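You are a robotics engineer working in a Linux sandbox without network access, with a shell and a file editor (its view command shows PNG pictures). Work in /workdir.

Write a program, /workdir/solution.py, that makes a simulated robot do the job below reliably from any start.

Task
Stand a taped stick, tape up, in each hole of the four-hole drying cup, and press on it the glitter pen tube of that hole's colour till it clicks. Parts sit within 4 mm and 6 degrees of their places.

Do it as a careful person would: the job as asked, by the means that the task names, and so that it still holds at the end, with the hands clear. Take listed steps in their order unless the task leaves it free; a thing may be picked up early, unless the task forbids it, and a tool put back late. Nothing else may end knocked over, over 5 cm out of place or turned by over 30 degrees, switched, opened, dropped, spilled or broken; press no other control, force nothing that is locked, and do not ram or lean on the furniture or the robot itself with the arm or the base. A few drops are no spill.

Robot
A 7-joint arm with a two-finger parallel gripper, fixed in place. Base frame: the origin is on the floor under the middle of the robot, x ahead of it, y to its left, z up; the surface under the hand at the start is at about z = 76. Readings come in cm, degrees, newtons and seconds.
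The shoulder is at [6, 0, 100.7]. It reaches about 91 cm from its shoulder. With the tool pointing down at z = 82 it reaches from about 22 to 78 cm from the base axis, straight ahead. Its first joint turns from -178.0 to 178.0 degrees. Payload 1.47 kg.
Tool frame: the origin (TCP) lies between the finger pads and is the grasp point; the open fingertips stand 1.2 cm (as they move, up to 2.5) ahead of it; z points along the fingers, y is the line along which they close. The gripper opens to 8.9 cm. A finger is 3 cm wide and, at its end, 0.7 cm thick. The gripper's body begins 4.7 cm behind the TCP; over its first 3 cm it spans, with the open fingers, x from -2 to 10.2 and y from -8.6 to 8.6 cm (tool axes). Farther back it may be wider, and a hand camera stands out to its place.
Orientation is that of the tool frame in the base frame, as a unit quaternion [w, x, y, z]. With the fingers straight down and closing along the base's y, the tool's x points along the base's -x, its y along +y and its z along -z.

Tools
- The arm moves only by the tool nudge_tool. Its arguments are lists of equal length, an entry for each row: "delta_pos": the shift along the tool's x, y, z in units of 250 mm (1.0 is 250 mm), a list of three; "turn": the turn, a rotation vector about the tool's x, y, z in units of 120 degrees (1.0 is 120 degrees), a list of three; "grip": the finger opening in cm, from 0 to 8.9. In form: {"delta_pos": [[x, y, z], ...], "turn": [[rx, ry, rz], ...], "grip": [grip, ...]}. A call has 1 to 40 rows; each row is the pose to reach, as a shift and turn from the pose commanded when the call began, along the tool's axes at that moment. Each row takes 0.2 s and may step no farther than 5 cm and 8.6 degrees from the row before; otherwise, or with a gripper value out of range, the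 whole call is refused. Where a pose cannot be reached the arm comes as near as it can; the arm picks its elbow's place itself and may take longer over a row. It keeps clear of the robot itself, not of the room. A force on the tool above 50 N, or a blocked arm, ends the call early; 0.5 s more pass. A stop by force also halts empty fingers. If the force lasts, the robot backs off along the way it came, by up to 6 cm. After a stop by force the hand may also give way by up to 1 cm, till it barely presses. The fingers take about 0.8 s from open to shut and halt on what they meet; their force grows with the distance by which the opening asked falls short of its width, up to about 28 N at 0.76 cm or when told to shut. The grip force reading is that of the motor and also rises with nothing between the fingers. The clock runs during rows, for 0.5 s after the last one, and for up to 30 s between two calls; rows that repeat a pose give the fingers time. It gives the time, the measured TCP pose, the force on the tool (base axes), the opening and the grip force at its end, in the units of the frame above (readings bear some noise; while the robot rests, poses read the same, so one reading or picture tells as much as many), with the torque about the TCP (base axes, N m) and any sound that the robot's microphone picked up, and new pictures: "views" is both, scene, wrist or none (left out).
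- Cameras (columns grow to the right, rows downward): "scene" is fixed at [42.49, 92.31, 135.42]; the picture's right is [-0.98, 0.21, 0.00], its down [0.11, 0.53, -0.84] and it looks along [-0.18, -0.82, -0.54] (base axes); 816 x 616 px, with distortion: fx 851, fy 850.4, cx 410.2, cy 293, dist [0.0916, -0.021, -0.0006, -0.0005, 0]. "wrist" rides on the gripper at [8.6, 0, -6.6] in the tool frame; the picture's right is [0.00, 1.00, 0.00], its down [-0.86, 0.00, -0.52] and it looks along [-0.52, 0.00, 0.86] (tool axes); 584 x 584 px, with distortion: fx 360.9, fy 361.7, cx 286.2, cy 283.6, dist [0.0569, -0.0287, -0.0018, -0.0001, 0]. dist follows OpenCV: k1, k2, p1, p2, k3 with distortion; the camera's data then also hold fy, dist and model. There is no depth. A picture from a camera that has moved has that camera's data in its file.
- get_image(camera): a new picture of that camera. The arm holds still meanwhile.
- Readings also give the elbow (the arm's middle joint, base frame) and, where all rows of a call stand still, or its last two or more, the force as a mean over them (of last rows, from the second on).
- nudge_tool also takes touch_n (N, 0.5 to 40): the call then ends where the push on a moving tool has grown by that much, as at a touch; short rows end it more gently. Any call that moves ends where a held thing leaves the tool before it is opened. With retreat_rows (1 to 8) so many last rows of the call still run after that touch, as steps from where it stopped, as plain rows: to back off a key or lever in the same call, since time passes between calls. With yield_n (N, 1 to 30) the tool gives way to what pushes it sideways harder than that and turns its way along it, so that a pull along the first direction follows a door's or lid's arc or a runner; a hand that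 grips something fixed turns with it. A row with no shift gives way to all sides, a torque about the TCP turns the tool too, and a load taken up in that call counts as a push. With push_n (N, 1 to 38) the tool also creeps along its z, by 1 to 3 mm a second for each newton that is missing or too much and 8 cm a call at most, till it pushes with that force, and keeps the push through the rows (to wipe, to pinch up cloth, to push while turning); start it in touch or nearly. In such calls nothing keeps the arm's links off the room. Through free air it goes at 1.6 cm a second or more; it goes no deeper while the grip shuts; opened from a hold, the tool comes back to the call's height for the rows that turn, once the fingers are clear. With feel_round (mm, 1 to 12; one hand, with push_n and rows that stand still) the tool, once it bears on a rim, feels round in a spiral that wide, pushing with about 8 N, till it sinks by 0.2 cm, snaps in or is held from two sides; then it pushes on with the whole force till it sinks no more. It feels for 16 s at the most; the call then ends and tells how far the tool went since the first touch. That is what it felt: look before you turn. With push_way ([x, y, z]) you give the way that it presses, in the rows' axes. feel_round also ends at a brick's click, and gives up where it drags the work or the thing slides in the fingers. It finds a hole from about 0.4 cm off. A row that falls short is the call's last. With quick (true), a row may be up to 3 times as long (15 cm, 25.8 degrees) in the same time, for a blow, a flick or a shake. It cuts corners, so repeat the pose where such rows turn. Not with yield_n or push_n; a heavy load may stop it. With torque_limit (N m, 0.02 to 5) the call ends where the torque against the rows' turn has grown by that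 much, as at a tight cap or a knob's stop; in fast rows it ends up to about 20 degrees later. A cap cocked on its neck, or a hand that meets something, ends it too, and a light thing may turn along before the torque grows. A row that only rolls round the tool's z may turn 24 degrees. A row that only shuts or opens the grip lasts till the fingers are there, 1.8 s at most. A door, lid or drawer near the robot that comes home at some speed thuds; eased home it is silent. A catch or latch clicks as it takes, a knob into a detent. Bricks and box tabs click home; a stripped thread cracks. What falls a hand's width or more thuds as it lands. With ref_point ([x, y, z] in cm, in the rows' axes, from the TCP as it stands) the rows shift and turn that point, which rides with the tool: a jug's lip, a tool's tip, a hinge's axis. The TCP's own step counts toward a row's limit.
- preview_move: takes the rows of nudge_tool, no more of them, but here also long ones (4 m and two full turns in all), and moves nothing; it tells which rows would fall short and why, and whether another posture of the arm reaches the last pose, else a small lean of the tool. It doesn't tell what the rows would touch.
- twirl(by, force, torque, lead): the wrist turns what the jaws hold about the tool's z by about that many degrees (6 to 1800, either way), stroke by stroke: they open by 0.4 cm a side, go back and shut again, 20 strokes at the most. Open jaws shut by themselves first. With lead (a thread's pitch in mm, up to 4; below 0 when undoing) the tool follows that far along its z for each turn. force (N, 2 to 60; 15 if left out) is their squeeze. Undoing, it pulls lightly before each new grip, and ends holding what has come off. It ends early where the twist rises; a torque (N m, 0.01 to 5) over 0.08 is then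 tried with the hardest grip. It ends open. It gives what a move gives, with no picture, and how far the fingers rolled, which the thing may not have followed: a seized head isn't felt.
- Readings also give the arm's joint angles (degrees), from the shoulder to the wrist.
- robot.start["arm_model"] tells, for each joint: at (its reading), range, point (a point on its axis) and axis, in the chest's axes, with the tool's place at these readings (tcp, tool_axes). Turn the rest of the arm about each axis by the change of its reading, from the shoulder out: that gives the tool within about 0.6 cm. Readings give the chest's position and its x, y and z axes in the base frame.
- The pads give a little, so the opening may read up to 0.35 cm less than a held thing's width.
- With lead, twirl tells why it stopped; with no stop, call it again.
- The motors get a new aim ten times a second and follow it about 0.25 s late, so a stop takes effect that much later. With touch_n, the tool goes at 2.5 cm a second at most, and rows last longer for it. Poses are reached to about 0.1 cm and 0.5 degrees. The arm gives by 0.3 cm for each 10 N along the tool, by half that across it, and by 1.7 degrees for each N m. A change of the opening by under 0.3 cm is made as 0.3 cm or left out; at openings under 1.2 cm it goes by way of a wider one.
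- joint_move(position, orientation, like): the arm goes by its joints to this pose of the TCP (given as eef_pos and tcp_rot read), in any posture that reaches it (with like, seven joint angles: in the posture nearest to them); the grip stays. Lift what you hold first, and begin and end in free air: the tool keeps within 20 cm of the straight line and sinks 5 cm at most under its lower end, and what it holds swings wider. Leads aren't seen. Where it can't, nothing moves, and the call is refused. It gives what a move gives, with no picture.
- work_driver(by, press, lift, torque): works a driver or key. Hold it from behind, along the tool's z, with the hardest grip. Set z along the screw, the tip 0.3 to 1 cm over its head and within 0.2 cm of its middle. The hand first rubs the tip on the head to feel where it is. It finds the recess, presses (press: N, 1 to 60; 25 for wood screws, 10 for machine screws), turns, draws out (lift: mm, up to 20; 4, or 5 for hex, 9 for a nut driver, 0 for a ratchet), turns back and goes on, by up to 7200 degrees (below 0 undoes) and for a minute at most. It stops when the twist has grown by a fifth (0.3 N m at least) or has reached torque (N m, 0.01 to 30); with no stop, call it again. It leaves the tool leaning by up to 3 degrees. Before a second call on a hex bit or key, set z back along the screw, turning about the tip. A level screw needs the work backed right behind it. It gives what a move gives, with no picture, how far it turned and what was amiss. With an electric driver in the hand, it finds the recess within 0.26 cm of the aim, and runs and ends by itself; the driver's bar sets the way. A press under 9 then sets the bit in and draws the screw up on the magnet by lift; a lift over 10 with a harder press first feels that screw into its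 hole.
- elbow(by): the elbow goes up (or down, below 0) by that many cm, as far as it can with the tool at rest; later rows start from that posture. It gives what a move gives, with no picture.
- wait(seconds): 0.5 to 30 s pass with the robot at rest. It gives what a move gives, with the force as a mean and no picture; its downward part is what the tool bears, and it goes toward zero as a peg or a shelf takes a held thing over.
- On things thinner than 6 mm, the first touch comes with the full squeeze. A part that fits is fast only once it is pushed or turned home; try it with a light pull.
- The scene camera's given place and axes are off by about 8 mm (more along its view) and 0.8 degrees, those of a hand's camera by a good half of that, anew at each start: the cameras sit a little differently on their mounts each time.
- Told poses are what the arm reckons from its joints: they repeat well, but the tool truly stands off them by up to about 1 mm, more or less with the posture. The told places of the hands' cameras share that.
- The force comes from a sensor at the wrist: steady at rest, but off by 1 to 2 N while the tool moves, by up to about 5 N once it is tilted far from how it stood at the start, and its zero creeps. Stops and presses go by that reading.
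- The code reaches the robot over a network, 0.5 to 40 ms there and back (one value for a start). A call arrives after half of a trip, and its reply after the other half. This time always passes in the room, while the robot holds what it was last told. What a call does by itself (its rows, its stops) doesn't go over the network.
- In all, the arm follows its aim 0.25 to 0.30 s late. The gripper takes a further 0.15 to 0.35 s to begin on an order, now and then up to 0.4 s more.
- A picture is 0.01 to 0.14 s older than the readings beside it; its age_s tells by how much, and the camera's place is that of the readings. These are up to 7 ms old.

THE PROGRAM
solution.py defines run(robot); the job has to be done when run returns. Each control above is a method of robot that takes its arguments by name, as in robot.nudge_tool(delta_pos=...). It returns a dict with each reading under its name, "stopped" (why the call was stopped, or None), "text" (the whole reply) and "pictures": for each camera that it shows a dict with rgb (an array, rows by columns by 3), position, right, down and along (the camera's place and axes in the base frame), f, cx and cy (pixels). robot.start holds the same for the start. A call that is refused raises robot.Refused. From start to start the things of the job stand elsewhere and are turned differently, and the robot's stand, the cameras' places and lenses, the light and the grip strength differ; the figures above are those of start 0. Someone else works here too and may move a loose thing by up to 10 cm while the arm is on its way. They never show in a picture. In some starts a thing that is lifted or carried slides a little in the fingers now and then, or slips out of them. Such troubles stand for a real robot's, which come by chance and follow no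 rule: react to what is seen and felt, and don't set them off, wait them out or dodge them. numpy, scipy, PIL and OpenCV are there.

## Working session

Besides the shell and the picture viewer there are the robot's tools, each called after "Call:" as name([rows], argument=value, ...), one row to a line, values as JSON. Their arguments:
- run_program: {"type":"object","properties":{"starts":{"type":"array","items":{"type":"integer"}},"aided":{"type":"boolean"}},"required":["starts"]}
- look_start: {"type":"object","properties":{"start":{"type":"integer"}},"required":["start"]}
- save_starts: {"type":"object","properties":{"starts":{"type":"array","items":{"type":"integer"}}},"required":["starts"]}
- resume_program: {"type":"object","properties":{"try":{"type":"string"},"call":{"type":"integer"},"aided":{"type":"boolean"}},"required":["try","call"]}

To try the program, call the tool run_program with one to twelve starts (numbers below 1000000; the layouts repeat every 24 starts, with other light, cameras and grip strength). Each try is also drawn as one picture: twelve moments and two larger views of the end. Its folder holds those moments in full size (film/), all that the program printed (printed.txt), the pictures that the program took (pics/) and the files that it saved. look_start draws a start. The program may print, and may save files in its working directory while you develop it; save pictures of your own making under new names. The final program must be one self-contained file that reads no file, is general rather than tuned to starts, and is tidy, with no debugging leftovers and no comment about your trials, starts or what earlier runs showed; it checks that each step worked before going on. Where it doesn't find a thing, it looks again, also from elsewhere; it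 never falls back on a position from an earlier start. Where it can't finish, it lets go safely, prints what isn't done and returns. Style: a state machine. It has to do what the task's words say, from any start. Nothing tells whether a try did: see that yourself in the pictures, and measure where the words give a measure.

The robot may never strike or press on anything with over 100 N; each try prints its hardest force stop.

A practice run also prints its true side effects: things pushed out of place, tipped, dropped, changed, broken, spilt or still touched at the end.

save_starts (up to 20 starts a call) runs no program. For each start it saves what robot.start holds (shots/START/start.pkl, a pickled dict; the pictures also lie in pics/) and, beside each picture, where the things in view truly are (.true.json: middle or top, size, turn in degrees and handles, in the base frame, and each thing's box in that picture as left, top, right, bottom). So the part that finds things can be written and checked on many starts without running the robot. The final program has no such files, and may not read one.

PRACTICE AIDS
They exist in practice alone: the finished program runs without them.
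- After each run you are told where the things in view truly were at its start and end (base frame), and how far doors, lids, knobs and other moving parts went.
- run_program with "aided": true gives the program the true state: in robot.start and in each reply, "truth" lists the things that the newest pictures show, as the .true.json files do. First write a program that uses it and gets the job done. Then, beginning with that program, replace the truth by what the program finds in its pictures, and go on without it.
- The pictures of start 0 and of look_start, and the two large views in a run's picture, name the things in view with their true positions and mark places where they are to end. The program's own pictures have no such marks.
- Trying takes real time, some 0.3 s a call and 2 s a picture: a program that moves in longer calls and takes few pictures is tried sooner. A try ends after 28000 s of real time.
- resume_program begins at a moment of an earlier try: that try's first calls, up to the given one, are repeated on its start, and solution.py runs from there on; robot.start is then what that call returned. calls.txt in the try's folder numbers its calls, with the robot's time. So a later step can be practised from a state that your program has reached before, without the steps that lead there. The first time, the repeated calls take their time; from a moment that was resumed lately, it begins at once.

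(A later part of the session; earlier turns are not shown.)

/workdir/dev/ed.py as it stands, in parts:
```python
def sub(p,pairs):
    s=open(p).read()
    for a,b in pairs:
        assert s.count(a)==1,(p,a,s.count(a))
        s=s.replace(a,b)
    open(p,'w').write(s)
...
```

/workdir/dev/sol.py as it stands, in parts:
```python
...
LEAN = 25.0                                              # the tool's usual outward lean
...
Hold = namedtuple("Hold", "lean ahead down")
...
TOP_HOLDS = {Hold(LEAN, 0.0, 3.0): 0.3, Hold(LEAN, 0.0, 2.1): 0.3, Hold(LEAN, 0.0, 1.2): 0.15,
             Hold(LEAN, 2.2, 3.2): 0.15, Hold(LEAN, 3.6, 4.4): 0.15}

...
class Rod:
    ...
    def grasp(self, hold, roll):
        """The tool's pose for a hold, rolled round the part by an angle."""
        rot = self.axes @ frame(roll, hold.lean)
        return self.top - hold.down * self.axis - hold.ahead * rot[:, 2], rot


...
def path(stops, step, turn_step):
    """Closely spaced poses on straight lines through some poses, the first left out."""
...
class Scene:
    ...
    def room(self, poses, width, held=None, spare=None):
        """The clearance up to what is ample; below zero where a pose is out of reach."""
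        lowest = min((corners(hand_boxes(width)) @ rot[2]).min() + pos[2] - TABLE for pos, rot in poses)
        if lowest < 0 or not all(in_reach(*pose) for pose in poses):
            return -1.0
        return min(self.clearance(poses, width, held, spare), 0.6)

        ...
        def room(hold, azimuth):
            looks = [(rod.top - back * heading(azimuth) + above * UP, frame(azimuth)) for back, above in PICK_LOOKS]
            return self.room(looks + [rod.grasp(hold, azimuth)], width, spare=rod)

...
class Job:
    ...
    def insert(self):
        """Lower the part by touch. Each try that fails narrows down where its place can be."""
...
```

```bash
cd /workdir && cat src/d_scene.py
```

```text
# ---------------------------------------------------------------- what stands where, and where the hand fits

class Scene:
    def __init__(self):
        self.cup, self.hole_number = None, {}
        self.hues = dict(RING_HUES)     # of the tubes
        self.blocks = {}                # kind -> Block
        self.loose = []                 # parts that are not in the cup yet
        self.placed = set()             # tasks that are done

    def hole(self, colour):
        return holes_of(self.cup)[self.hole_number[colour]]

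    def home(self, task):
        """A part as it stands when its task is done."""
        kind, colour = task
        top = level(self.hole(colour), kind.mouth - kind.depth + kind.length)
        return Rod(STICK, top) if kind is STICK else Rod(TUBE, top, UP, colour, self.hues[colour])

    def rods(self):
        return self.loose + [self.home(task) for task in self.placed]

    def missing(self):
        """A likeness of each part whose place is not known."""
        known = [rod.colour for rod in self.rods()]
        sticks = [self.home(task) for task in TASKS if task.kind is STICK][known.count(None):]
        return sticks + [self.home(task) for task in TASKS if task.kind is TUBE and task.colour not in known]

    def ground(self, points):
        """The spots on the table, a block or the lid under some points."""
        z = np.where(flat_distance(points, self.cup) < CUP_RADIUS, LID, TABLE)
        for block in self.blocks.values():
            inside = np.abs((points - block.centre) @ heading(block.yaw + np.array([0, 90.0])).T) < BLOCK_HALF
            z = np.where(inside.all(-1), block.centre[2], z)
        return np.concatenate([points[..., :2], z[..., None]], -1)

    def props(self):
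        """The places of what a part can lean on: the cup, and the slots of the blocks."""
        slots = [block.centre + slot * heading(block.yaw) for block in self.blocks.values() for slot in SLOTS]
        return np.array([level(self.cup, LID), *slots])

    def settled(self, rod):
        """A fallen rod with each end that is about on the ground put right on it."""
        ends = [(end, self.ground(end) + rod.kind.tip_radius * UP) for end in (rod.tip, rod.top)]
        return rod.through(*[resting if abs(end[2] - resting[2]) < 0.55 else end for end, resting in ends])

    def obstacles(self, spare):
        """Balls (x, y, z, radius) that fill out everything on the table but one part."""
        clouds = [(rod.points(), rod.kind.radius) for rod in self.rods() if rod is not spare]
        if self.cup is not None:
            ring, centre = heading(np.arange(0, 360, 12.0)), level(self.cup, 0)
            clouds += [(centre + z * UP + (CUP_RADIUS - 0.5) * ring, 0.5) for z in np.arange(LID - 0.5, TABLE, -0.9)]
            clouds += [(centre + (LID - 0.5) * UP + radius * ring, 0.5) for radius in (1.0, 2.6)]
        for kind, block in self.blocks.items():
            axes = heading(block.yaw + np.array([0, 90.0]))
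            spots = np.array(list(product(np.linspace(-1, 1, 17), np.linspace(-1, 1, 7)))) * (BLOCK_HALF - 0.4)
            clouds.append((block.centre - 0.5 * UP + spots @ axes, 0.5))
            if kind is TUBE:
                clouds += [(block.centre + SLOTS[:, None] * axes[0] + z * UP, 0.4) for z in (1.2, PEG_HEIGHT - 0.4)]
        return np.concatenate([np.c_[cloud, np.full(len(cloud), r)] for cloud, r in clouds] + [np.zeros((1, 4))])

    def clearance(self, poses, width, held=None, spare=None):
        """The least gap that the hand, the forearm and a held part leave to the table and the things."""
        balls, boxes = self.obstacles(spare), hand_boxes(width)
        extremes = np.concatenate([corners(boxes).reshape(-1, 3)] + ([held.points()] if held else []))
        least = np.inf
        for pos, rot in poses:
            local = (balls[:, :3] - pos) @ rot
            beyond = np.maximum(boxes[:, None, 0] - local, local - boxes[:, None, 1])
            gaps = (np.linalg.norm(np.maximum(beyond, 0), axis=-1) + np.minimum(beyond.max(-1), 0)).min(0)
            wrist = pos - WRIST_BACK * rot[:, 2]
            elbow = level((wrist + SHOULDER) / 2, max(wrist[2], LOWEST_ELBOW))
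            gaps = np.minimum(gaps, distance_to_line(balls[:, :3], wrist, elbow) - FOREARM_RADIUS)
            if held:
                gaps = np.minimum(gaps, distance_to_line(local, held.tip, held.top) - held.kind.radius)
            least = min(least, (gaps - balls[:, 3]).min(), (extremes @ rot[2]).min() + pos[2] - TABLE)
        return least

    def room(self, poses, width, held=None, spare=None):
        """The clearance up to what is ample; below zero where a pose is out of reach."""
        lowest = min((corners(hand_boxes(width)) @ rot[2]).min() + pos[2] - TABLE for pos, rot in poses)
        if lowest < 0 or not all(in_reach(*pose) for pose in poses):
            return -1.0
        return min(self.clearance(poses, width, held, spare), 0.6)

    def plan_top_grasp(self, rod, task, width):
        """The hold and the azimuth with which to take a standing part to its place, or None."""
        def room(hold, azimuth):
            looks = [(rod.top - back * heading(azimuth) + above * UP, frame(azimuth)) for back, above in PICK_LOOKS]
            return self.room(looks + [rod.grasp(hold, azimuth)], width, spare=rod)

        out = azimuth_of(rod.top)
        for hold, least in TOP_HOLDS.items():
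            azimuth = max(out + np.arange(-135, 136, 15.0), key=lambda way: room(hold, way) - abs(way - out) / 600)
            held = rod.seen_from(*rod.grasp(hold, azimuth))
            trace("room", hold.down, room(hold, azimuth), azimuth - out)
            if room(hold, azimuth) > least and self.plan_delivery(held, task, rod, least):
                return hold, azimuth
        return None

    def side_grasp(self, rod, hold, width, spare):
        """The tool's pose for a hold on a fallen part, if the hand has room for it."""
        def merit(roll):
            pos, rot = rod.grasp(hold, roll)
            poses = [(pos - back * rot[:, 2], rot) for back in (0.45, 2.0, 4.0, SIDE_APPROACH)]
            return self.room(poses, width, spare=spare) - min(abs(roll), 50) / 200

        rolls = (0, 4, 8, 15, 30, 45) + ((70, 100, 130, 160) if abs(rod.axis[2]) > 0.4 else ())
        roll = max((sign * roll for roll in rolls for sign in (1, -1)), key=merit)
        return rod.grasp(hold, roll) if merit(roll) > 0.2 else None

    def plan_side_grasp(self, rod, task):
        """A way to take a fallen part so that it can go straight into its place, or None."""
        width = 2 * rod.kind.radius + 1.1
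        depths = ((30, 0.2), (50, 0.5), (75, 1.0), (90, 1.2), (90, 1.7), (90, shallowest(rod.kind, 90)))
        for down, (lean, ahead) in product((1.6, 4.6, 3.0, 6.0, 7.5, 9.0), depths):
            top_clears_palm = down * np.cos(np.radians(lean)) - ahead < 3.5
            pose = top_clears_palm and self.side_grasp(rod, Hold(lean, ahead, down), width, rod)
            if pose and self.plan_delivery(rod.seen_from(*pose), task, rod):
                trace("side grasp", lean, ahead, down)
                return Grasp(*pose, width, rod)
        return None

    def plan_fetch(self, rod, places):
        """A way to take a fallen part anyhow, so as to lay it in one of some places; or None.

        Where the hand cannot stand square to the part, the closing fingers turn it by a skew.
        A leaning hand pinches with a corner of its pads, which lies by an inset nearer to the tip.
        """
        kind = rod.kind
        downs = kind.length / 2 + np.array([0, 1, -1, 2, -2, 2.7, -2.7]) * kind.length / 5.6
        leans = ((90, 0.0), (115, 1.2), (130, 1.5), (142, 1.9))
        for skew, (lean, inset), down, way in product((0, 17, -17, 32, -32), leans, downs, (1, -1)):
            width = (2 * kind.radius + 2 * PAD_HALF * np.sin(np.radians(abs(skew)))) / np.cos(np.radians(skew)) + 1.1
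            swung = (rod if way > 0 else rod.reversed()).swung(skew, down)
            pose = self.side_grasp(swung, Hold(lean, shallowest(kind, lean), down - inset), width, rod)
            if pose and (skew == 0 or self.gap_round(swung, rod) > 0):
                grasp = Grasp(*pose, width, swung if way > 0 else swung.reversed())
                if self.plan_lay_down(grasp, places, rod):
                    trace("fetch", skew, lean, down, way)
                    return grasp
        return None

    def plan_lay_down(self, grasp, places, spare):
        """The first of some places in which a grasped part can be laid, and the tool's axes for that; or None."""
        for place in places:
            change = place.axes @ grasp.rod.axes.T
            pos, rot = place.top + change @ (grasp.pos - grasp.rod.top), change @ grasp.rot
            poses = [(pos + rise * UP, rot) for rise in (1, 4, 8)]
            if abs(twist(pos, rot)) < 150 and self.room(poses, grasp.width, spare=spare) > 0.5:
                return place, rot
        return None

    def handy_places(self, places, spare):
        """The first few of some places for a lying part from which it is easy to take."""
        easy = Hold(90, shallowest(spare.kind, 90), 1.6)
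        return list(islice((place for place in places if self.side_grasp(place, easy, 5.0, spare)), 40))

    def gap_round(self, rod, spare):
        balls = self.obstacles(spare)
        return (distance_to_line(balls[:, :3], rod.tip, rod.top) - balls[:, 3]).min() - rod.kind.radius

    def plan_gauge(self, held, places):
        """The tool's pose that stands a held part on the table in the first of some places that suits, or None."""
        for place, swing in product(places, (0, 45, -45)):
            rot = frame(azimuth_of(place.middle) + swing, lean_of(held))
            pos = level(place.middle, TABLE) - rot @ held.tip
            if self.room([(pos + rise * UP, rot) for rise in range(-1, 20, 4)], 3.0) > 0.5:
                return pos, rot
        return None

    def plan_delivery(self, held, task, spare=None, least=0.1, favoured=0.0):
        """How to bring a held part to its place with some room, or None."""
        if not 0 < lean_of(held) < 100:
            return None
        hole, centre, kind = self.hole(task.colour), level(self.cup, LID), task.kind
        sides = [bearing(self.blocks[kind].centre - centre)] if kind in self.blocks else []
        sides.append(bearing(hole - centre))
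        lowest = max(kind.mouth - kind.depth, LID + 2.4 - kind.length + held.top @ held.axis)
        width = 2 * kind.radius + 1.2

        def room(swing, side, height):
            rot = frame(azimuth_of(hole) + swing, lean_of(held))
            stops = [(level(spot, height) + off * heading(side) - rot @ held.tip, rot)
                     for spot, off in ((centre, CUP_LOOKS[-1]), (hole, LAST_LEG), (hole, 0))]
            coming = path(stops, 1.6, 5.0)
            going = [(level(hole, z) - rot @ held.tip, rot) for z in np.linspace(height, lowest, 4)]
            return min(self.room(coming, width, held, spare), self.room(going, width, spare=spare))

        def merit(swing, side, height):
            straight_wrist = lean_of(held) > 55 and abs(swing) < 40     # winds up the joints
            return room(swing, side, height) - abs(swing - favoured) / 600 - 0.1 * (side != sides[0]) - 0.2 * straight_wrist

        for height in np.linspace(safe_height(held), TUBE.mouth + 1.7, 3):
            swing, side = max(product(np.arange(-120, 121, 15.0), sides), key=lambda way: merit(*way, height))
            trace("delivery", swing, sides.index(side), height - TUBE.mouth, room(swing, side, height))
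            if room(swing, side, height) > least:
                return Delivery(azimuth_of(hole) + swing, side, height, lowest)
        return None


def shallowest(kind, lean):
    """How far ahead of the TCP a part lies when the fingertips all but touch what it rests on."""
    s, c = np.sin(np.radians(lean)), np.cos(np.radians(lean))
    return FINGERTIP + (PAD_HALF * abs(c) - kind.tip_radius + 0.1) / s


def lean_of(held):
    """The tool's lean at which a held part stands upright."""
    return np.degrees(np.arctan2(held.axis[0], -held.axis[2]))


def tip_shows(held):
    """Whether the hand's camera sees a held part's tip, which the hand or the part's own top may hide."""
    off_axis = np.cross(held.top - [CAMERA_OUT, 0, -CAMERA_BACK], held.axis)
    return lean_of(held) <= MOST_LEAN and np.linalg.norm(off_axis) > 1.8


def safe_height(held):
    """Where a held part's tip stays over the sticks in the cup, even if the part slides down in the fingers."""
    return TUBE.mouth + np.clip(held.top @ held.axis + 3.0, 2.2, 5.5)
```

```bash
cd /workdir && cat src/e_job.py
```

```text
# ---------------------------------------------------------------- the job

class State(Enum):
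    FIND_CUP = auto()
    CALIBRATE = auto()
    SURVEY = auto()
    TAKE_STOCK = auto()
    SEARCH = auto()
    NEXT_PART = auto()
    PICK = auto()
    PICK_FALLEN = auto()
    CARRY = auto()
    GAUGE = auto()
    INSERT = auto()
    PRESS = auto()
    RELEASE = auto()
    RECOVER = auto()
    PUT_DOWN = auto()
    VERIFY = auto()
    GIVE_UP = auto()
    DONE = auto()


class Probe(Enum):
    HOME = auto()       # the part went in
    RIM = auto()        # it landed on an edge
    BESIDE = auto()     # it met nothing


class Job:
    """The state machine. Each state is a method that returns the next state or raises Trouble."""

    def __init__(self, robot):
        self.robot, self.arm, self.scene = robot, Arm(robot), Scene()
        self.task = self.rod = None     # the task in hand, and its part
        self.put_at = None              # a place where that part can be set down, and the tool's axes there
        self.lowest = None              # how far down its tip can be brought
        self.gauged = False             # whether its length under the fingers has just been measured
        self.misses = 0                 # how often it has failed to go in since it was taken
        self.first_views = self.views = None
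        self.fruitless = 0              # searches in a row that found nothing
        self.passed_over = []           # parts that the hand has no room to take for now
        self.ends_checked = set()       # tasks whose tube has been laid down with its ends known
        self.lost = 0                   # parts given up as gone
        self.setbacks = Counter()       # by task
        self.presses = Counter()        # by task
        self.clicked = set()

    def run(self):
        state = State.FIND_CUP
        while state is not State.DONE:
            trace("STATE", state.name, self.task and (self.task[0].name, self.task[1]))
            try:
                state = getattr(self, state.name.lower())()
            except (Trouble, self.robot.Refused) as trouble:
                print(f"{state.name}: {trouble}")
                trace("TROUBLE", trouble)
                self.setbacks[self.task] += 1
                hopeless = self.setbacks[self.task] > MOST_SETBACKS + 3
                state = State.DONE if state is State.GIVE_UP else State.GIVE_UP if hopeless else State.RECOVER
        self.report()

    def report(self):
        undone = [f"{task.kind.name} of the {task.colour} hole" for task in TASKS if task not in self.scene.placed]
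        print("Not done: " + ", ".join(undone) if undone else "All four sticks stand in the cup with their tubes on.")
        for task in self.scene.placed:
            if task.kind is TUBE and task not in self.clicked:
                print(f"The {task.colour} tube was pressed hard, but no click was heard.")

    # ------------------------------------------------------------ moving and looking

    def travel(self, pos, rot):
        """Rise, cross and come down to a pose, by the lowest route that is clear of the things."""
        arm = self.arm
        arm.lift_elbow()
        wound = -arm.reply["joint angles"][6]
        roll = twist(pos, rot) - wound - wrap(twist(arm.pos, arm.rot) - wound)
        floor, aside = max(pos[2], arm.pos[2]), heading(bearing(pos - arm.pos) + 90)
        heights = [floor] + [z for z in TABLE + np.array([12.0, 20.0, 28.0, 35.0, 45.0]) if z > floor]
        gap = partial(self.scene.clearance, width=arm.reply["width"], held=arm.held)
        for z, detour in product(heights, (0, 12, -12)):
            ascent, descent = column(arm.pos, arm.rot, z), column(pos, rot, z)[::-1]
            crossing = [ascent[-1], descent[0]]
            if detour or abs(roll) > 120:
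                middle = level((arm.pos + pos) / 2 + detour * aside, z)
                halfway = frame(azimuth_of(middle) + twist(arm.pos, arm.rot) + roll / 2)
                crossing.insert(1, (pulled_in(middle, halfway), halfway))
            legs = ((ascent, min(gap([(arm.pos, arm.rot)]) - 0.2, 0.1)), (crossing, 1.0), (descent, 0.1))
            if all(gap(path(stops, 1.5, 5.0)) > least for stops, least in legs):
                for stops, _ in legs:
                    arm.follow(stops)
                return
        raise Trouble("there is no clear way for the hand")

    def look_from(self, pos, rot):
        self.travel(pulled_in(pos, rot), rot)
        return self.arm.look()

    def look_round(self, shift=0):
        """Pictures of the whole work place from six stations, all moved round the robot by an angle."""
        self.arm.untangle()
        self.arm.rise(OVERHEAD)
        self.arm.move(grip=WIDE_OPEN)
        centre, views = level(self.scene.cup, 0), []
        for swing, back, lean in ((0, 2, 20), (22, 5, 25), (22, 18, 42), (0, 18, 42), (-22, 18, 42), (-22, 5, 25)):
            azimuth, radius = azimuth_of(centre) + swing + shift, max(flat_distance(centre, SHOULDER) - back, 36)
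            views.append(self.look_from(level(SHOULDER + radius * heading(azimuth), OVERHEAD), frame(azimuth, lean)))
        return views

    def look_at_cup(self, swings=(0, 35, -35)):
        """Slanting pictures of the cup, which show from the side what stands in it."""
        centre = level(self.scene.cup, OVERHEAD)
        self.arm.untangle()
        return [self.look_from(centre - 14 * heading(azimuth), frame(azimuth, 42))
                for azimuth in azimuth_of(centre) + np.array(swings)]

    def look_across(self, spot, azimuth):
        """A slanting picture of a spot, from the side that an azimuth names and as low as the things allow."""
        rot = frame(azimuth, 0)
        for z in np.arange(spot[2] + 8, OVERHEAD + 4, 4.0):
            pos = pulled_in(level(spot, z) + (0.85 * (z + CAMERA_BACK - spot[2]) - CAMERA_OUT) * heading(azimuth), rot)
            if self.scene.clearance([(pos + rise * UP, rot) for rise in range(0, 30, 3)], WIDE_OPEN) > 1.5:
                break
        return self.look_from(pos, rot)

    def cup_in_place(self, view):
        """Check the cup in a view that shows its rings, and follow it if it stands a little off."""
        rings = holes_of(self.scene.cup)[:, None] + RING_RADIUS * heading(np.arange(0, 360, 45.0))
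        shown = view.sees(view.project(rings)).mean()
        fit = fit_cup(view, self.scene.cup)
        trace("cup", fit.cup - self.scene.cup, fit.share, shown)
        if fit.share > 0.6:
            self.scene.cup = fit.cup
        return shown < 0.4 or fit.share > 0.3 * shown

    # ------------------------------------------------------------ finding things

    def find_cup(self):
        """Look where the cup was, or where the fixed camera suggests, then sweep round till it shows."""
        arm, scene = self.arm, self.scene
        height = OVERHEAD + (9 if arm.held else 1)
        arm.rise(height)
        if not arm.held:
            arm.move(grip=WIDE_OPEN)
        hints = [scene.cup]
        if scene.cup is None:
            hints = cup_candidates(View(self.robot.start, "scene", Optics()), SHOULDER, 85)
        spots = [level(hint, 0) - 10 * heading(azimuth_of(level(hint, 0))) for hint in hints[:1]]
        spots += [SHOULDER + 48 * heading(azimuth_of(arm.pos) + a) for a in (0, -30, -60, -90, 30, 60)]
        for spot in spots:
            view = self.look_from(level(spot, height), frame(azimuth_of(spot)))
            fit = detect_cup(view, view.pos, 45)
            trace("find cup", fit.cup, fit.share)
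            if fit.share > 0.5:
                scene.cup, scene.hole_number = fit.cup, ring_order([view], fit.cup)
                return State.CALIBRATE if self.first_views is None else State.CARRY if arm.held else State.SURVEY
        raise Trouble("the drying cup was not found")

    def calibrate(self):
        """Look at the cup from many sides to learn how the camera sits on the hand and sees colours."""
        scene, optics = self.scene, self.arm.optics
        centre, views = level(scene.cup, 0), []
        for swing, back, height, lean in ((0, 10, 38, 25), (55, 4, 28, 25), (0, 10, 28, 40),
                                          (-55, 4, 28, 25), (0, 1, 33, 15)):
            azimuth = azimuth_of(centre) + swing
            views.append(self.look_from(level(centre - back * heading(azimuth), TABLE + height), frame(azimuth, lean)))
        self.views = self.look_round()
        found = [(view, detect_cup(view, centre, 20)) for view in views + self.views]
        found = [(view, fit) for view, fit in found if fit.share > 0.6]
        mount, cup, misfit = fit_mount(*zip(*found)) if len(found) >= 8 else (None, None, np.inf)
        trace("mount", mount, cup, misfit, len(found))
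        if misfit > 0.2:
            raise Trouble("the pictures of the cup do not agree")
        first = found[0][0]
        optics.mount, optics.black = mount, np.percentile(first.rgb, 0.5, (0, 1))
        lid = first.project(level(cup, LID) + heading(np.arange(0, 360, 15.0)))
        optics.white = np.median(sample(first.rgb, lid), 0)
        for view in views + self.views:
            view.apply(optics)
        scene.cup, scene.hole_number = cup, ring_order([view for view, _ in found], cup)
        return State.TAKE_STOCK

    def survey(self):
        self.views = self.look_round((0, 11, -11)[(self.fruitless + self.setbacks[self.task] // 2) % 3])
        return State.TAKE_STOCK if self.cup_in_place(self.views[0]) else State.FIND_CUP

    def take_stock(self):
        """Find the blocks and the parts that stand in them."""
        scene, views = self.scene, self.views
        (stick_block, sticks), (tube_block, tubes) = (find_stock(views, kind, scene.cup) for kind in (STICK, TUBE))
        scene.blocks.update({kind: block for kind, block in ((STICK, stick_block), (TUBE, tube_block)) if block})
        wanted = {colour: hue for colour, hue in scene.hues.items() if (TUBE, colour) not in scene.placed}
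        tubes = name_colours(tubes, wanted)
        scene.hues.update({rod.colour: rod.hue for rod in tubes})
        scene.loose = sticks + tubes
        self.ends_checked.clear()
        if self.first_views is None:
            self.first_views = views
            for view in views:
                view.allow_for(scene.loose, scene.cup)
        trace("loose", *[(rod.colour, rod.top, round(float(rod.hue))) for rod in scene.loose])
        return State.SEARCH

    def search(self):
        """Find the parts that are neither in stock nor done; failing that, survey again from elsewhere."""
        scene = self.scene
        cup_views = self.look_at_cup() if scene.missing() else []
        for rod in scene.missing():
            if not self.find_in_cup(cup_views, rod):
                self.find_on_table(rod)
        if len(scene.missing()) > self.lost and self.fruitless < 2:
            self.fruitless += 1
            return State.SURVEY
        self.fruitless, self.lost = 0, len(scene.missing())
        return State.NEXT_PART

    def find_in_cup(self, views, rod):
        """A stick that has dropped into a hole is done; a tube that has dropped onto a stick is still loose."""
        scene = self.scene
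        for task in self.open_tasks(rod.kind):
            there = rod.at(scene.home(task).top)
            known = any(flat_distance(there.top, other.top) < 1 for other in scene.loose)
            if not known and seen_standing(views, there, 0.4):
                if rod.kind is STICK or task in self.clicked:
                    scene.placed.add(task)
                else:
                    scene.loose.append(there)
                return True
        return False

    def find_on_table(self, rod):
        """A part that has fallen; a tube may also have landed on its tip."""
        scene, views = self.scene, self.views
        for view in views:
            view.allow_for(scene.rods(), scene.cup)
        upright, upright_score = find_upright(views, rod, scene.ground(grid(scene.cup, 40, 0.4, TABLE)))
        rod, score = find_fallen(self.first_views, views, rod, scene.cup, scene.props())
        trace("upright", upright.top, upright_score)
        trace("fallen", rod.tip, rod.top, score)
        rod, outline_score = fit_rod(views, rod, 1.0)
        trace("outline", outline_score)
        if rod.kind is TUBE and upright_score > max(0.6, score - 0.1):
            rod = upright
        elif score < 0.55 or outline_score < 0.3:
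            return
        elif rod.upright:
            rod = fit_standing(views, rod.at(scene.ground(rod.middle) + rod.kind.length * UP), 0.6)
        trace("fitted", rod.tip, rod.top)
        hue = bearing(colour_at(views, rod.points()))
        likeness = min((other for other in scene.missing() if other.kind is rod.kind),
                       key=lambda other: abs(wrap(other.hue - hue)))
        scene.loose.append(likeness.at(rod.top, rod.axis))

    # ------------------------------------------------------------ one part

    def open_tasks(self, kind):
        placed = self.scene.placed
        return [task for task in TASKS if task.kind is kind and task not in placed
                and (kind is STICK or (STICK, task.colour) in placed)]

    def next_part(self):
        """Sticks first, then tubes; the holes away from the robot and the stock first, so that none is in the way."""
        scene, centre = self.scene, level(self.scene.cup, 0)
        for kind in (STICK, TUBE):
            stock = scene.blocks[kind].centre if kind in scene.blocks else SHOULDER
            away = heading(bearing(centre - stock)) + 2 * heading(azimuth_of(centre))
            options = [(task, rod) for task in self.open_tasks(kind) if self.setbacks[task] <= MOST_SETBACKS
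                       for rod in scene.loose if rod.colour == scene.home(task).colour and rod not in self.passed_over]
            if options:
                self.task, self.rod = min(options, key=lambda option: (
                    self.setbacks[option[0]] // 3, -scene.hole(option[0].colour) @ away,
                    not option[1].upright, flat_distance(option[1].top, scene.cup)))
                return State.PICK if self.rod.upright else State.PICK_FALLEN
        self.task = None
        return State.VERIFY

    def pick(self):
        """Look twice at a standing part, take it by its upper end and draw it out."""
        arm, rod = self.arm, self.rod
        arm.move(grip=2 * rod.kind.radius + 1.7)
        plan = self.scene.plan_top_grasp(rod, self.task, arm.grip)
        if not plan:
            return self.pass_over()
        hold, azimuth = plan
        for (back, above), reach in zip(PICK_LOOKS, (0.9, 0.4)):
            view = self.look_from(rod.top - back * heading(azimuth) + above * UP, frame(azimuth))
            rod = seen_standing([view], rod, reach)
            if not rod:
                raise Trouble("the part is not where it was")
        goal = rod.grasp(hold, azimuth)[0]
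        arm.reach(level(goal, rod.top[2] + 3.5))
        if not arm.move(arm.pos + goal - arm.measured, step=1.0, touch_n=5):
            raise Trouble("the fingers met something")
        self.close_on(rod)
        if rod.kind is TUBE and np.linalg.norm(rod.top - self.scene.home(self.task).top) < 0.8:
            return State.PRESS
        arm.reach(arm.pos + 4.5 * UP, step=1.0)
        return State.CARRY

    def pick_fallen(self):
        """Look at a lying or leaning part from all round, and pinch it with the fingertips."""
        arm, scene = self.arm, self.scene
        rod = self.examine(self.rod)
        scene.loose[scene.loose.index(self.rod)] = self.rod = rod
        places = scene.handy_places(bare_places(self.views, rod, scene.cup), rod)
        direct = scene.plan_side_grasp(rod, self.task)
        grasp = direct or scene.plan_fetch(rod, places)
        if not grasp:
            return self.pass_over()
        goal, rot, forward = grasp.pos, grasp.rot, grasp.rot[:, 2]
        arm.move(grip=grasp.width)
        self.travel(goal - SIDE_APPROACH * forward, rot)
        arm.reach(goal - 2.5 * forward, step=1.5)
        touched = not arm.move(arm.pos + goal + 0.5 * forward - arm.measured, step=0.25, touch_n=4)
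        trace("touched", touched, (goal - arm.measured) @ forward)
        if touched and (goal - arm.measured) @ forward > 1.2:
            raise Trouble("the fingers met something")
        self.close_on(grasp.rod)
        arm.reach(arm.pos + 4.5 * UP, step=1.0)
        if rod.kind is TUBE and self.holds_open_end():
            print("The tube lay the other way round.")
            self.ends_checked.add(self.task)
            arm.held, grasp, direct = arm.held.reversed(), grasp._replace(rod=grasp.rod.reversed()), None
            self.put_at = grasp.rod, rot
        self.put_at = scene.plan_lay_down(grasp, places, rod) or self.put_at
        return State.CARRY if direct else State.PUT_DOWN

    def holds_open_end(self):
        """Whether the bore shows in the end that was taken for the held tube's top."""
        view, turned = self.arm.look(), self.arm.held_now().reversed()
        trace("in hand", unit(turned.tip - view.pos) @ turned.axis, bore_score(view, turned))
        return bore_score(view, turned) > CLEAR_BORE

    def examine(self, rod):
        """A fallen part as it shows from near by, from both ends and both sides."""
        scene, out = self.scene, azimuth_of(rod.middle)
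        self.arm.move(grip=WIDE_OPEN)
        swings = np.clip(wrap(bearing(rod.axis) - out + 90.0 * np.arange(4)), -150, 150)
        spots = [rod.top, rod.middle, rod.tip, rod.middle]
        views = [self.look_across(spots[k], out + swings[k]) for k in swings.argsort()]
        for view in views:
            view.allow_for([other for other in scene.rods() if other is not rod], scene.cup)
        rod = fit_rod(views, rod, 1.0)[0]
        rod, score = fit_rod(views, rod if self.task in self.ends_checked else top_first(views, rod), 0.3)
        trace("examined", rod.tip, rod.top, score)
        if score < 0.35:
            for view in self.first_views:       # what misled the search is left out from now on
                view.allow_for([self.rod], view.cup)
            raise Trouble("the fallen part does not show from near by")
        return scene.settled(rod)

    def pass_over(self):
        trace("TROUBLE", "passed over", self.rod.tip, self.rod.top)
        self.passed_over.append(self.rod)
        return State.NEXT_PART

    def close_on(self, rod):
        arm = self.arm
        arm.move(grip=0)
        if abs(arm.reply["width"] - 2 * rod.kind.radius) > 0.35:
            raise Trouble("the fingers did not close on the part")
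        self.scene.loose.remove(self.rod)
        self.put_at, self.gauged, self.misses = (rod, arm.rot), False, 0
        arm.hold(rod)
        arm.held.top[1] = arm.held.axis[1] = 0      # the pads centre it

    def carry(self):
        """Bring the part beside the cup, measure it and the cup, and hold it over its place."""
        arm, scene = self.arm, self.scene
        for _ in range(2):
            plan = scene.plan_delivery(arm.held, self.task, favoured=(0, 45, -45)[self.setbacks[self.task] % 3])
            if not plan:
                return State.PUT_DOWN
            rot, side = frame(plan.azimuth, lean_of(arm.held)), heading(plan.side)
            over_cup = level(scene.cup, plan.height) - rot @ arm.held.tip
            views = [self.look_from(over_cup + off * side, rot) for off in CUP_LOOKS]
            if not self.cup_in_place(views[-1]):
                return State.FIND_CUP
            if not tip_shows(arm.held):
                break
            seen = fit_held(views, arm.held_now(), arm.measured, arm.rot)
            shift = np.linalg.norm(seen.tip - arm.held_now().tip)
            if shift > 0.4 and not self.gauged:
                print("The part has shifted in the fingers.")
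                return State.GAUGE
            arm.hold(seen)
            if shift < 1.0:
                break
        self.lowest, rot = plan.lowest, frame(plan.azimuth, lean_of(arm.held))
        above = level(scene.hole(self.task.colour), plan.height) - rot @ arm.held.tip
        arm.reach(above + LAST_LEG * side, rot)
        arm.reach(above)
        return State.INSERT if self.cup_in_place(arm.look()) else State.FIND_CUP

    def gauge(self):
        """Touch the held part's tip on the bare table, for the camera cannot tell a slide from a swing."""
        arm, self.gauged = self.arm, True
        pose = self.scene.plan_gauge(arm.held, bare_places(self.views, arm.held_now(), self.scene.cup))
        if pose:
            pos, rot = pose
            self.travel(pos + 7.5 * UP, rot)
            if not arm.move(pos - UP, step=0.4, touch_n=3):
                rod = arm.held_now()
                trace("gauged", rod.tip[2] - TABLE, arm.reply["contact_force"])
                arm.hold(rod.moved((TABLE - rod.tip[2]) * UP))
            arm.reach(arm.pos + 4.5 * UP, step=1.0)
        return State.CARRY

    def insert(self):
        """Lower the part by touch. Each try that fails narrows down where its place can be."""
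        kind, self.gauged = self.task.kind, False
        errors = grid((0, 0), 1.2, 0.06, 0).reshape(-1, 3)
        belief = (1 + (errors ** 2).sum(1) / AIM_ERROR ** 2) ** -2
        distances = flat_distance(errors[:, None], errors)
        caught = np.clip(1.5 - distances / CATCH, 0, 1)
        for _ in range(min(1 + 6 * self.setbacks[self.task], 16)):
            k = (caught @ belief).argmax()
            outcome = self.probe(self.scene.hole(self.task.colour) + errors[k])
            trace("probe", errors[k], outcome, self.arm.reply["contact_force"])
            if outcome is Probe.HOME:
                return State.PRESS if kind is TUBE else State.RELEASE
            belief *= 1 - caught[k]
            if kind is TUBE:
                apart = np.clip((distances[k] - TUBE.radius - STICK.radius) / 0.3 + 0.7, 0.02, 0.98)
                belief *= apart if outcome is Probe.BESIDE else 1 - apart
        self.misses += 1
        raise Trouble("the part did not go in")

    def probe(self, aim):
        """Lower the held part's tip at one spot, and lift it again unless it goes home."""
        arm, kind = self.arm, self.task.kind
        seat = kind.mouth - kind.depth

        def lower(z, step, force):
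            drop = arm.held_now().tip[2] - z
            return drop < 0.2 or arm.move(arm.pos - drop * UP, step=step, touch_n=force)

        arm.move(arm.pos + level(aim - arm.held_now().tip, 0))
        free = (lower(kind.mouth + 1.2, 0.5, 4) and lower(kind.mouth - 1.0, 0.25, 4)
                and lower(self.lowest if self.lowest > seat else seat - 1.3, 0.5, 5))
        short = arm.held_now().tip[2] - kind.mouth
        trace("inserted", not free, short + kind.depth, arm.reply["contact_force"])
        if kind is TUBE and arm.heard_click:
            return Probe.HOME
        if short > 1.0:
            raise Trouble("the part has slid down in the fingers")
        if short > -kind.depth / 2 and not free:
            arm.move(level(arm.pos, arm.pos[2] + 0.6 + max(-short, 0)))
            return Probe.RIM
        if not free or self.lowest > seat or kind is STICK:
            return Probe.HOME
        arm.move(arm.pos + (1.5 - short) * UP, step=1.0)
        return Probe.BESIDE

    def press(self):
        """Push the tube down in small steps till it clicks."""
        arm, start = self.arm, self.arm.pos
        for _ in range(8):
            if arm.heard_click or arm.push > 24:
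                break
            arm.move(arm.pos - 0.35 * UP, rest=2)
        trace("pressed", arm.heard_click, arm.push)
        if arm.heard_click:
            self.clicked.add(self.task)
        elif arm.push < 7:
            raise Trouble("the tube met nothing firm")
        self.presses[self.task] += 1
        arm.move(level(start, min(start[2], arm.measured[2] + 0.1)))
        return State.RELEASE

    def release(self):
        """Let go, lift the hand off along the part, and see that it stands in its place."""
        arm, scene = self.arm, self.scene
        top, home = arm.held_now().top, scene.home(self.task)
        arm.let_go()
        arm.reach(level(arm.pos, max(top[2], home.top[2]) + 3.5), step=2.0)
        scene.placed.add(self.task)
        self.passed_over.clear()
        stands = seen_standing(self.look_at_cup([0]), home, 0.4) or seen_standing(self.look_at_cup(), home, 0.4)
        if not stands or self.task not in self.clicked and 0 < self.presses[self.task] < MOST_PRESSES:
            scene.placed.remove(self.task)
            raise Trouble("no click was heard" if stands else "the part does not stand in its place")
        return State.NEXT_PART

    # ------------------------------------------------------------ setbacks and the end

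    def recover(self):
        """Free the hand, then measure a held part for another try, or take stock anew."""
        arm = self.arm
        if arm.held:
            arm.rise(arm.pos[2] + TUBE.mouth + 7.5 - arm.held_now().tip[2])
            arm.untangle()
            if self.setbacks[self.task] > MOST_SETBACKS or self.misses >= 2 and not tip_shows(arm.held):
                return State.PUT_DOWN
            return State.CARRY if self.gauged or lean_of(arm.held) > MOST_LEAN else State.GAUGE
        if arm.grip == 0:
            arm.let_go()
        arm.untangle()
        arm.rise(OVERHEAD)
        if self.task is None and self.setbacks[None] > MOST_SETBACKS:
            return State.DONE
        return State.FIND_CUP if self.first_views is None else State.SURVEY

    def put_down(self):
        """Set the held part down, where it was taken or in a better place, to take it anew."""
        arm, (place, rot) = self.arm, self.put_at
        rot = rot @ turn((0, 1, 0), lean_of(arm.held) - lean_of(place.moved(rot=rot.T)))
        pos = place.tip - rot @ arm.held.tip
        self.travel(pos + 4.5 * UP, rot)
        arm.move(pos - 0.3 * UP, step=0.4, touch_n=3)
        arm.let_go()
        arm.reach(arm.pos + 4.0 * UP, step=1.0)
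        arm.untangle()
        self.scene.loose.append(place)
        self.setbacks[self.task] += 1
        return State.NEXT_PART

    def verify(self):
        """A last look at the whole; the hand stays up and clear."""
        scene, views = self.scene, self.look_at_cup()
        if not self.cup_in_place(views[0]):
            return State.FIND_CUP
        for colour in RING_HUES:
            tops = [task for task in (Task(TUBE, colour), Task(STICK, colour)) if task in scene.placed][:1]
            if tops and not seen_standing(views, scene.home(tops[0]), 0.5):
                scene.placed.remove(tops[0])
                raise Trouble(f"the {tops[0].kind.name} of the {colour} hole is no longer in its place")
        return State.DONE

    def give_up(self):
        """Lower a held part till it rests on something, let it go, and take the hand up."""
        arm = self.arm
        if arm.held:
            arm.move(arm.pos + (TABLE - arm.held_now().points()[:, 2].min()) * UP, step=0.5, touch_n=3)
            arm.let_go()
        arm.rise(OVERHEAD)
        return State.DONE


def run(robot):
    Job(robot).run()
```

```bash
cd /workdir && sed -n 120,250p src/b_vision.py; cat dev/ed.py dev/mk.sh dev/hook_drop.py dev/rec.py; cat /tmp/flip.py
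```

```text
    middle = sum(np.take_along_axis(layers, np.maximum(k, 0), 0)[0] for k in ((count - 1) // 2, count // 2)) / 2
    return np.where(count[0] > 0, middle, 0)


def support(masks, points):
    """The mean of (view, mask) pairs at points in space; low where few views show a point."""
    total = count = 0
    for view, mask in masks:
        pixels, seen = view.locate(points)
        total, count = total + seen * sample(mask, pixels), count + seen
    return total / np.maximum(count, 2.8)


def peaks(score, points, count, apart):
    """Indices of the best scores that lie apart from each other."""
    score, found = score.copy(), []
    for _ in range(count):
        found.append(np.unravel_index(score.argmax(), score.shape))
        score[flat_distance(points, points[found[-1]]) < apart] = -np.inf
    return found


# ---------------------------------------------------------------- finding the cup

def holes_of(cup, circle=HOLE_CIRCLE):
    """The four holes of a cup (x, y, yaw)."""
    return level(cup, LID) + circle * heading(cup[2] + 90.0 * np.arange(4))


def cup_candidates(view, centre, half):
    """Places where a white disc with four darker rings shows, the likeliest first."""
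    step, yaws = 0.3, np.arange(0, 90, 10.0)
    points, patch = grid(centre, half, step, LID), grid((0, 0), 5.4, step, LID)
    pixels, whiteness = view.project(points), view.rgb.min(2)
    plan = np.where(view.sees(pixels), sample(whiteness, pixels), np.percentile(whiteness, 10))
    scores = []
    for yaw in yaws:
        model = (flat_distance(patch, np.zeros(2)) < CUP_RADIUS).astype(np.float32)
        model[flat_distance(patch[:, :, None], holes_of((0, 0, yaw))).min(-1) < RING_RADIUS] = -0.5
        scores.append(cv2.matchTemplate(plan.astype(np.float32), cv2.GaussianBlur(model, (0, 0), 0.7),
                                        cv2.TM_CCOEFF_NORMED))
    scores, rim = np.array(scores), len(patch) // 2
    points, best = points[rim:-rim, rim:-rim], scores.max(0)
    return [np.array([*points[i][:2], yaws[scores[:, i[0], i[1]].argmax()]])
            for i in peaks(best, points, 3, 4.0) if best[i] > 0.4]


def ring_edges(view, holes, reach):
    """Pixels on the outer edges of the rings, and the ring that each belongs to."""
    spokes, radii = heading(np.arange(0, 360, 7.5)), RING_RADIUS + np.arange(-reach - 0.1, reach + 0.101, 0.025)
    pixels = view.project(holes[:, None, None] + spokes[:, None] * radii[:, None])
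    whiteness = sample(view.rgb, pixels).min(-1)
    rise = whiteness[..., 8:] - whiteness[..., :-8]
    peak = rise.max(-1)
    weight = np.maximum(rise - peak[..., None] / 2, 0)
    weight *= np.abs(np.arange(rise.shape[-1]) - rise.argmax(-1)[..., None]) < 8
    radius = weight @ radii[4:-4] / np.maximum(weight.sum(-1), 1e-6)
    good = view.sees(pixels).all(-1) & (peak > np.maximum(np.percentile(peak, 85, 1, keepdims=True) / 2, 12))
    return np.nonzero(good)[0], view.project((holes[:, None] + spokes * radius[..., None])[good])


CupFit = namedtuple("CupFit", "cup edges share")


def fit_cup(view, cup, stiffness=(0.02, 0.02, 0.005, 2.0, 1.0)):
    """Fit the rings near a guess. The share is that of all ring edges which were seen and agree."""
    guess = x = np.array([*cup, HOLE_CIRCLE, RING_RADIUS])
    for reach in (0.45, 0.3, 0.2):
        edges = ring, pixels = ring_edges(view, holes_of(x, x[3]), reach)
        if len(ring) < 12:
            return CupFit(cup, edges, 0.0)
        points = view.on_plane(pixels, LID)
        fit = least_squares(
            lambda x: np.r_[flat_distance(points, holes_of(x, x[3])[ring]) - x[4], (x - guess) * stiffness],
            x, loss="cauchy", f_scale=0.04, x_scale=[1, 1, 20, 1, 1])
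        x = fit.x
    return CupFit(x[:3], edges, (np.abs(fit.fun[:-5]) < 0.08).sum() / 192)


def detect_cup(view, centre, half):
    loose = (0, 0, 0, 0.1, 0.1)
    fits = [fit_cup(view, cup, loose) for cup in cup_candidates(view, centre, half)]
    return max(fits, key=lambda fit: fit.share, default=CupFit(None, None, 0.0))


def ring_order(views, cup):
    """For each colour of RING_HUES, the number of the hole that has it."""
    rim = heading(np.arange(0, 360, 15.0))
    hues = np.array([bearing(colour_at(views, hole + rim)) for hole in holes_of(cup)])
    cost = wrap(np.array(list(RING_HUES.values()))[:, None] - hues) ** 2
    return dict(zip(RING_HUES, linear_sum_assignment(cost)[1]))


def fit_mount(views, fits):
    """The camera's offset on its mount and the cup's pose that explain all views, and the worst misfit."""
    def misfits(x):
        for view, fit in zip(views, fits):
            view.place(x[:6])
            ring, pixels = fit.edges
            ring = (ring + int(round((fit.cup[2] - fits[0].cup[2]) / 90))) % 4
            yield flat_distance(view.on_plane(pixels, LID + x[9]), holes_of(x[6:9])[ring]) - x[10]

    x = least_squares(lambda x: np.concatenate([0.3 * x[:6], 2.0 * x[9:10], *misfits(x)]),
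                      np.r_[np.zeros(6), fits[0].cup, 0, RING_RADIUS],
                      loss="soft_l1", f_scale=0.05, x_scale=[1] * 8 + [20, 1, 1]).x
    return x[:6], x[6:9], max(np.median(np.abs(errors)) for errors in misfits(x))


# ---------------------------------------------------------------- finding sticks and tubes

def find_blocks(views, centre, z):
    """Wooden rectangles of the blocks' size on a darker ground, the likeliest first."""
    step, yaws = 0.3, np.arange(0, 180, 3.0)
    points, patch = grid(centre, 48, step, z), grid((0, 0), 10.8, step, 0)
    wood = np.clip(plan_view(views, points) @ heading(WOOD_HUE) / 25, 0, 1).astype(np.float32)
    scores = []
    for yaw in yaws:
        outside = (np.abs(patch @ heading(yaw + np.array([0, 90.0])).T) - BLOCK_HALF).max(-1)
        cover = np.clip(0.5 - outside / step, 0, 1)
        inner, outer = cover * (outside > -2), (1 - cover) * (outside < 1.2)
        scores.append(cv2.filter2D(wood, -1, (inner / inner.sum() - outer / outer.sum()).astype(np.float32)))
    scores = np.array(scores)
    best = scores.max(0)
    return [Block(points[i], yaws[scores[:, i[0], i[1]].argmax()])
            for i in peaks(best, points, 3, 9.0) if best[i] > 0.4]


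def outline(view, rod):
    """Points round a rod's silhouette, their distances from its tip, and their normals in the picture."""
    kind, sight = rod.kind, unit(rod.middle - view.pos)
    side = unit(np.cross(rod.axis, sight))
def sub(p,pairs):
    s=open(p).read()
    for a,b in pairs:
        assert s.count(a)==1,(p,a,s.count(a))
        s=s.replace(a,b)
    open(p,'w').write(s)
def between(p,a,b):
    s=open(p).read(); i=s.index(a); return s[i:s.index(b,i)]
A,B,C,D,J=['/workdir/src/'+n for n in('a_base.py','b_vision.py','c_arm.py','d_scene.py','e_job.py')]
#!/bin/bash
# mk.sh 'WANT expression'
cd /workdir
{ echo "SEED = None"; echo "def WANT(j): return $1"; cat dev/hook_drop.py; } > /tmp/h.py
python dev/build.py dev /tmp/h.py
# practice only: lets chosen parts go at a random row of the carry
import inspect as _inspect
_rng = np.random.default_rng(int(abs(_time.time() * 1000)) % 2 ** 31 if SEED is None else SEED)
_plan = {}
def _drop_call(s, **kw):
    j = _job; r = s._r
    key = j.task
    stack = [f.function for f in _inspect.stack()[:8]]
    if j.arm.held and 'carry' in stack and WANT(j):
        if key not in _plan: _plan[key] = int(_rng.integers(5, 14))
        n = len(kw['grip'])
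        if 0 <= _plan[key] < n and 'touch_n' not in kw:
            k = _plan[key]; _plan[key] = -1
            kw = {a: list(kw[a][:k + 1]) for a in ('delta_pos', 'turn', 'grip')}
            kw['grip'][-1] = 2.4
            r.nudge_tool(views='none', **kw)
            out = r.nudge_tool(delta_pos=[[0, 0, 0]], turn=[[0, 0, 0]], grip=[0], views='none')
            out['stopped'] = 'HOOK: the held thing left the tool'
            s._note('nudge_tool', kw, out); return out
        if _plan[key] >= n: _plan[key] -= n
    out = r.nudge_tool(**kw); s._note('nudge_tool', kw, out); return out
_Spy.nudge_tool = _drop_call
import sys,re,glob; sys.path.insert(0,'/workdir/dev')
import sol; from sol import *
from logs import load,sheet
np.set_printoptions(precision=2,suppress=True,linewidth=200)
nums=lambda l:[float(x) for x in re.findall(r'-?\d+\.\d*',l)]
class Rec:
    def __init__(s,d):
        s.d=d; s.L=L=load(d); s.lines=[l.split() for l in open(d+'/out.txt') if l[:1].isdigit()]
        s.surveys=[int(l[0]) for l in s.lines if l[1]=='loose']
        m=nums(' '.join([l for l in s.lines if l[1]=='mount'][0][2:])); s.optics=o=Optics()
        V=s.views(s.surveys[0],11); F=[detect_cup(v,m[6:8],20) for v in V]
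        o.mount,s.cup,s.misfit=fit_mount(*zip(*[(v,f) for v,f in zip(V,F) if f.share>.6])); v=V[0]
        o.black=np.percentile(v.rgb,.5,(0,1)); o.white=np.median(sample(v.rgb,v.project(level(s.cup,LID)+heading(np.arange(0,360,15.)))),0)
    def pics(s,k,n): return [j for j in range(k+1) if 'wrist' in s.L[j][1]['pictures']][-n:]
    def views(s,k,n=6): return [View(s.L[j][1],'wrist',s.optics) for j in s.pics(k,n)]
    def truth(s,k,name,n=6):
        T=[]
        for j in s.pics(k,n)[::-1]:
            for t in s.L[j][1]['truth']:
                if t['name']==name and not any(np.linalg.norm(np.subtract(t['centre'],u['centre']))<.5 for u in T): T.append(t)
        return T
_tf = top_first
def top_first(views, rod):
    r = _tf(views, rod)
    if rod.kind is TUBE and _rng.random() < 0.5:
        trace('FLIPPED'); return r.reversed()
    return r
```

```bash
cd /workdir && cp -r src src_bak_031 && python - <<'E'
import sys; sys.path.insert(0,'dev')
from ed import *
sub(A,[("""             Hold(LEAN, 2.2, 3.2): 0.15, Hold(LEAN, 3.6, 4.4): 0.15}""","""             Hold(LEAN, 2.2, 3.2): 0.15, Hold(LEAN, 3.6, 4.4): 0.15, Hold(LEAN, 4.3, 5.2): 0.1}""")])
sub(D,[("""            return self.room(looks + [rod.grasp(hold, azimuth)], width, spare=rod)
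""","""            pose = rod.grasp(hold, azimuth)
            return min(self.room(looks + [pose], width, spare=rod), self.room([pose], 0.0, spare=rod))
"""),
("""            return self.room(poses, width, spare=spare) - min(abs(roll), 50) / 200
""","""            room = min(self.room(poses, width, spare=spare), self.room(poses[:1], 0.0, spare=spare))
            return room - min(abs(roll), 50) / 200
"""),
("""            return room(swing, side, height) - abs(swing - favoured) / 600 - 0.1 * (side != sides[0]) - 0.2 * straight_wrist
""","""            drawbacks = abs(swing - favoured) / 600 + 0.1 * (side != sides[0]) + 0.2 * straight_wrist
            return room(swing, side, height) - drawbacks
""")])
E
cat dev/build.py; cat tmp/ends5.py; cat dev/sol.py | head -20; ls runs | tail -20
```

```text
"""build.py dev [hook] | final"""
import sys,glob,re
src=''.join(open(f).read() for f in sorted(glob.glob('/workdir/src/*.py')))
if sys.argv[1]=='dev':
    h=open('/workdir/dev/harness.py').read()
    if len(sys.argv)>2: h=h.replace('#HOOK',open(sys.argv[2]).read())
    open('/workdir/solution.py','w').write(src+h)
else:
    src=''.join(l for l in src.splitlines(True) if not l.strip().startswith('trace('))
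    if sys.argv[1]=='final': open('/workdir/solution.py','w').write(src)
open('/workdir/dev/sol.py','w').write(''.join(open(f).read() for f in sorted(glob.glob('/workdir/src/*.py')))+"\nTR=[False]\ndef trace(*a):\n    if TR[0]: print(*a)\n")
from ends import *
lab={19:-1,28:-1,38:-1,44:-1,30:0,36:0,37:0}
bad=[]
for i,(c,V,rod) in enumerate(cases()):
    if not lab.get(i,1): continue
    if lab.get(i,1)<0: rod=rod.reversed()
    if top_first(V,rod.reversed()).axis@rod.axis<0: bad.append(i)
print('wrong',bad)
# in hand
for d in sorted(glob.glob('/workdir/runs/0[12]*/out.txt')):
    ls=[l.split() for l in open(d) if l[:1].isdigit()]
    if not any(l[1]=='bore' for l in ls): continue
    R=Rec(d[:-8]); out=[]
    for k,(n,r) in enumerate(R.L):
        if 'wrist' in r['pictures'] and 1.0<r['width']<1.4:
            p,rot=pose_of(r)
            if rot[2,2]<-.5: continue
            T=[t for t in r['truth'] if t['name'][0]=='g' and np.linalg.norm(t['centre']-p)<8 and (t['tilt']<4 or t['tilt']>176)]
            if not T: continue
            v=View(r,'wrist',R.optics); rod=Rod(TUBE,np.add(T[0]['centre'],[0,0,7])); rod.hue=bearing(np.median(sample(v.colour,v.project(rod.points()[-3:])),0))
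            if faces(v,rod.reversed()): out.append('%s%.2f'%('U' if T[0]['tilt']>90 else '',bore_score(v,rod.reversed())))
    if out: print(d[14:26],*out[:9])
"""Stand a taped stick in each hole of the drying cup and click the matching glitter tube onto it.

Lengths are in cm, angles in degrees, forces in N, and places in the robot's base frame.
"""
from collections import Counter, namedtuple
from enum import Enum, auto
from functools import partial
from itertools import islice, product

import cv2
import numpy as np
from scipy.optimize import least_squares, linear_sum_assignment
from scipy.spatial.transform import Rotation

# ---------------------------------------------------------------- the robot and the parts

UP = np.array([0.0, 0.0, 1.0])
SHOULDER = np.array([6.0, 0.0, 100.7])
WRIST_BACK, WRIST_OFFSET, ARM_LENGTH = 24.7, 7.6, 62.5   # wrist joint from the TCP; usable stretch
FOREARM_RADIUS, LOWEST_ELBOW = 6.0, 114.0
026_start108
026_start109
026_start110
026_start111
027_start105
027_start109
028_start109
029_start109
030_start44
030_start51
030_start52
030_start54
030_start55
030_start57
031_start16
031_start44
031_start54
031_start58
031_start59
031_start60
```

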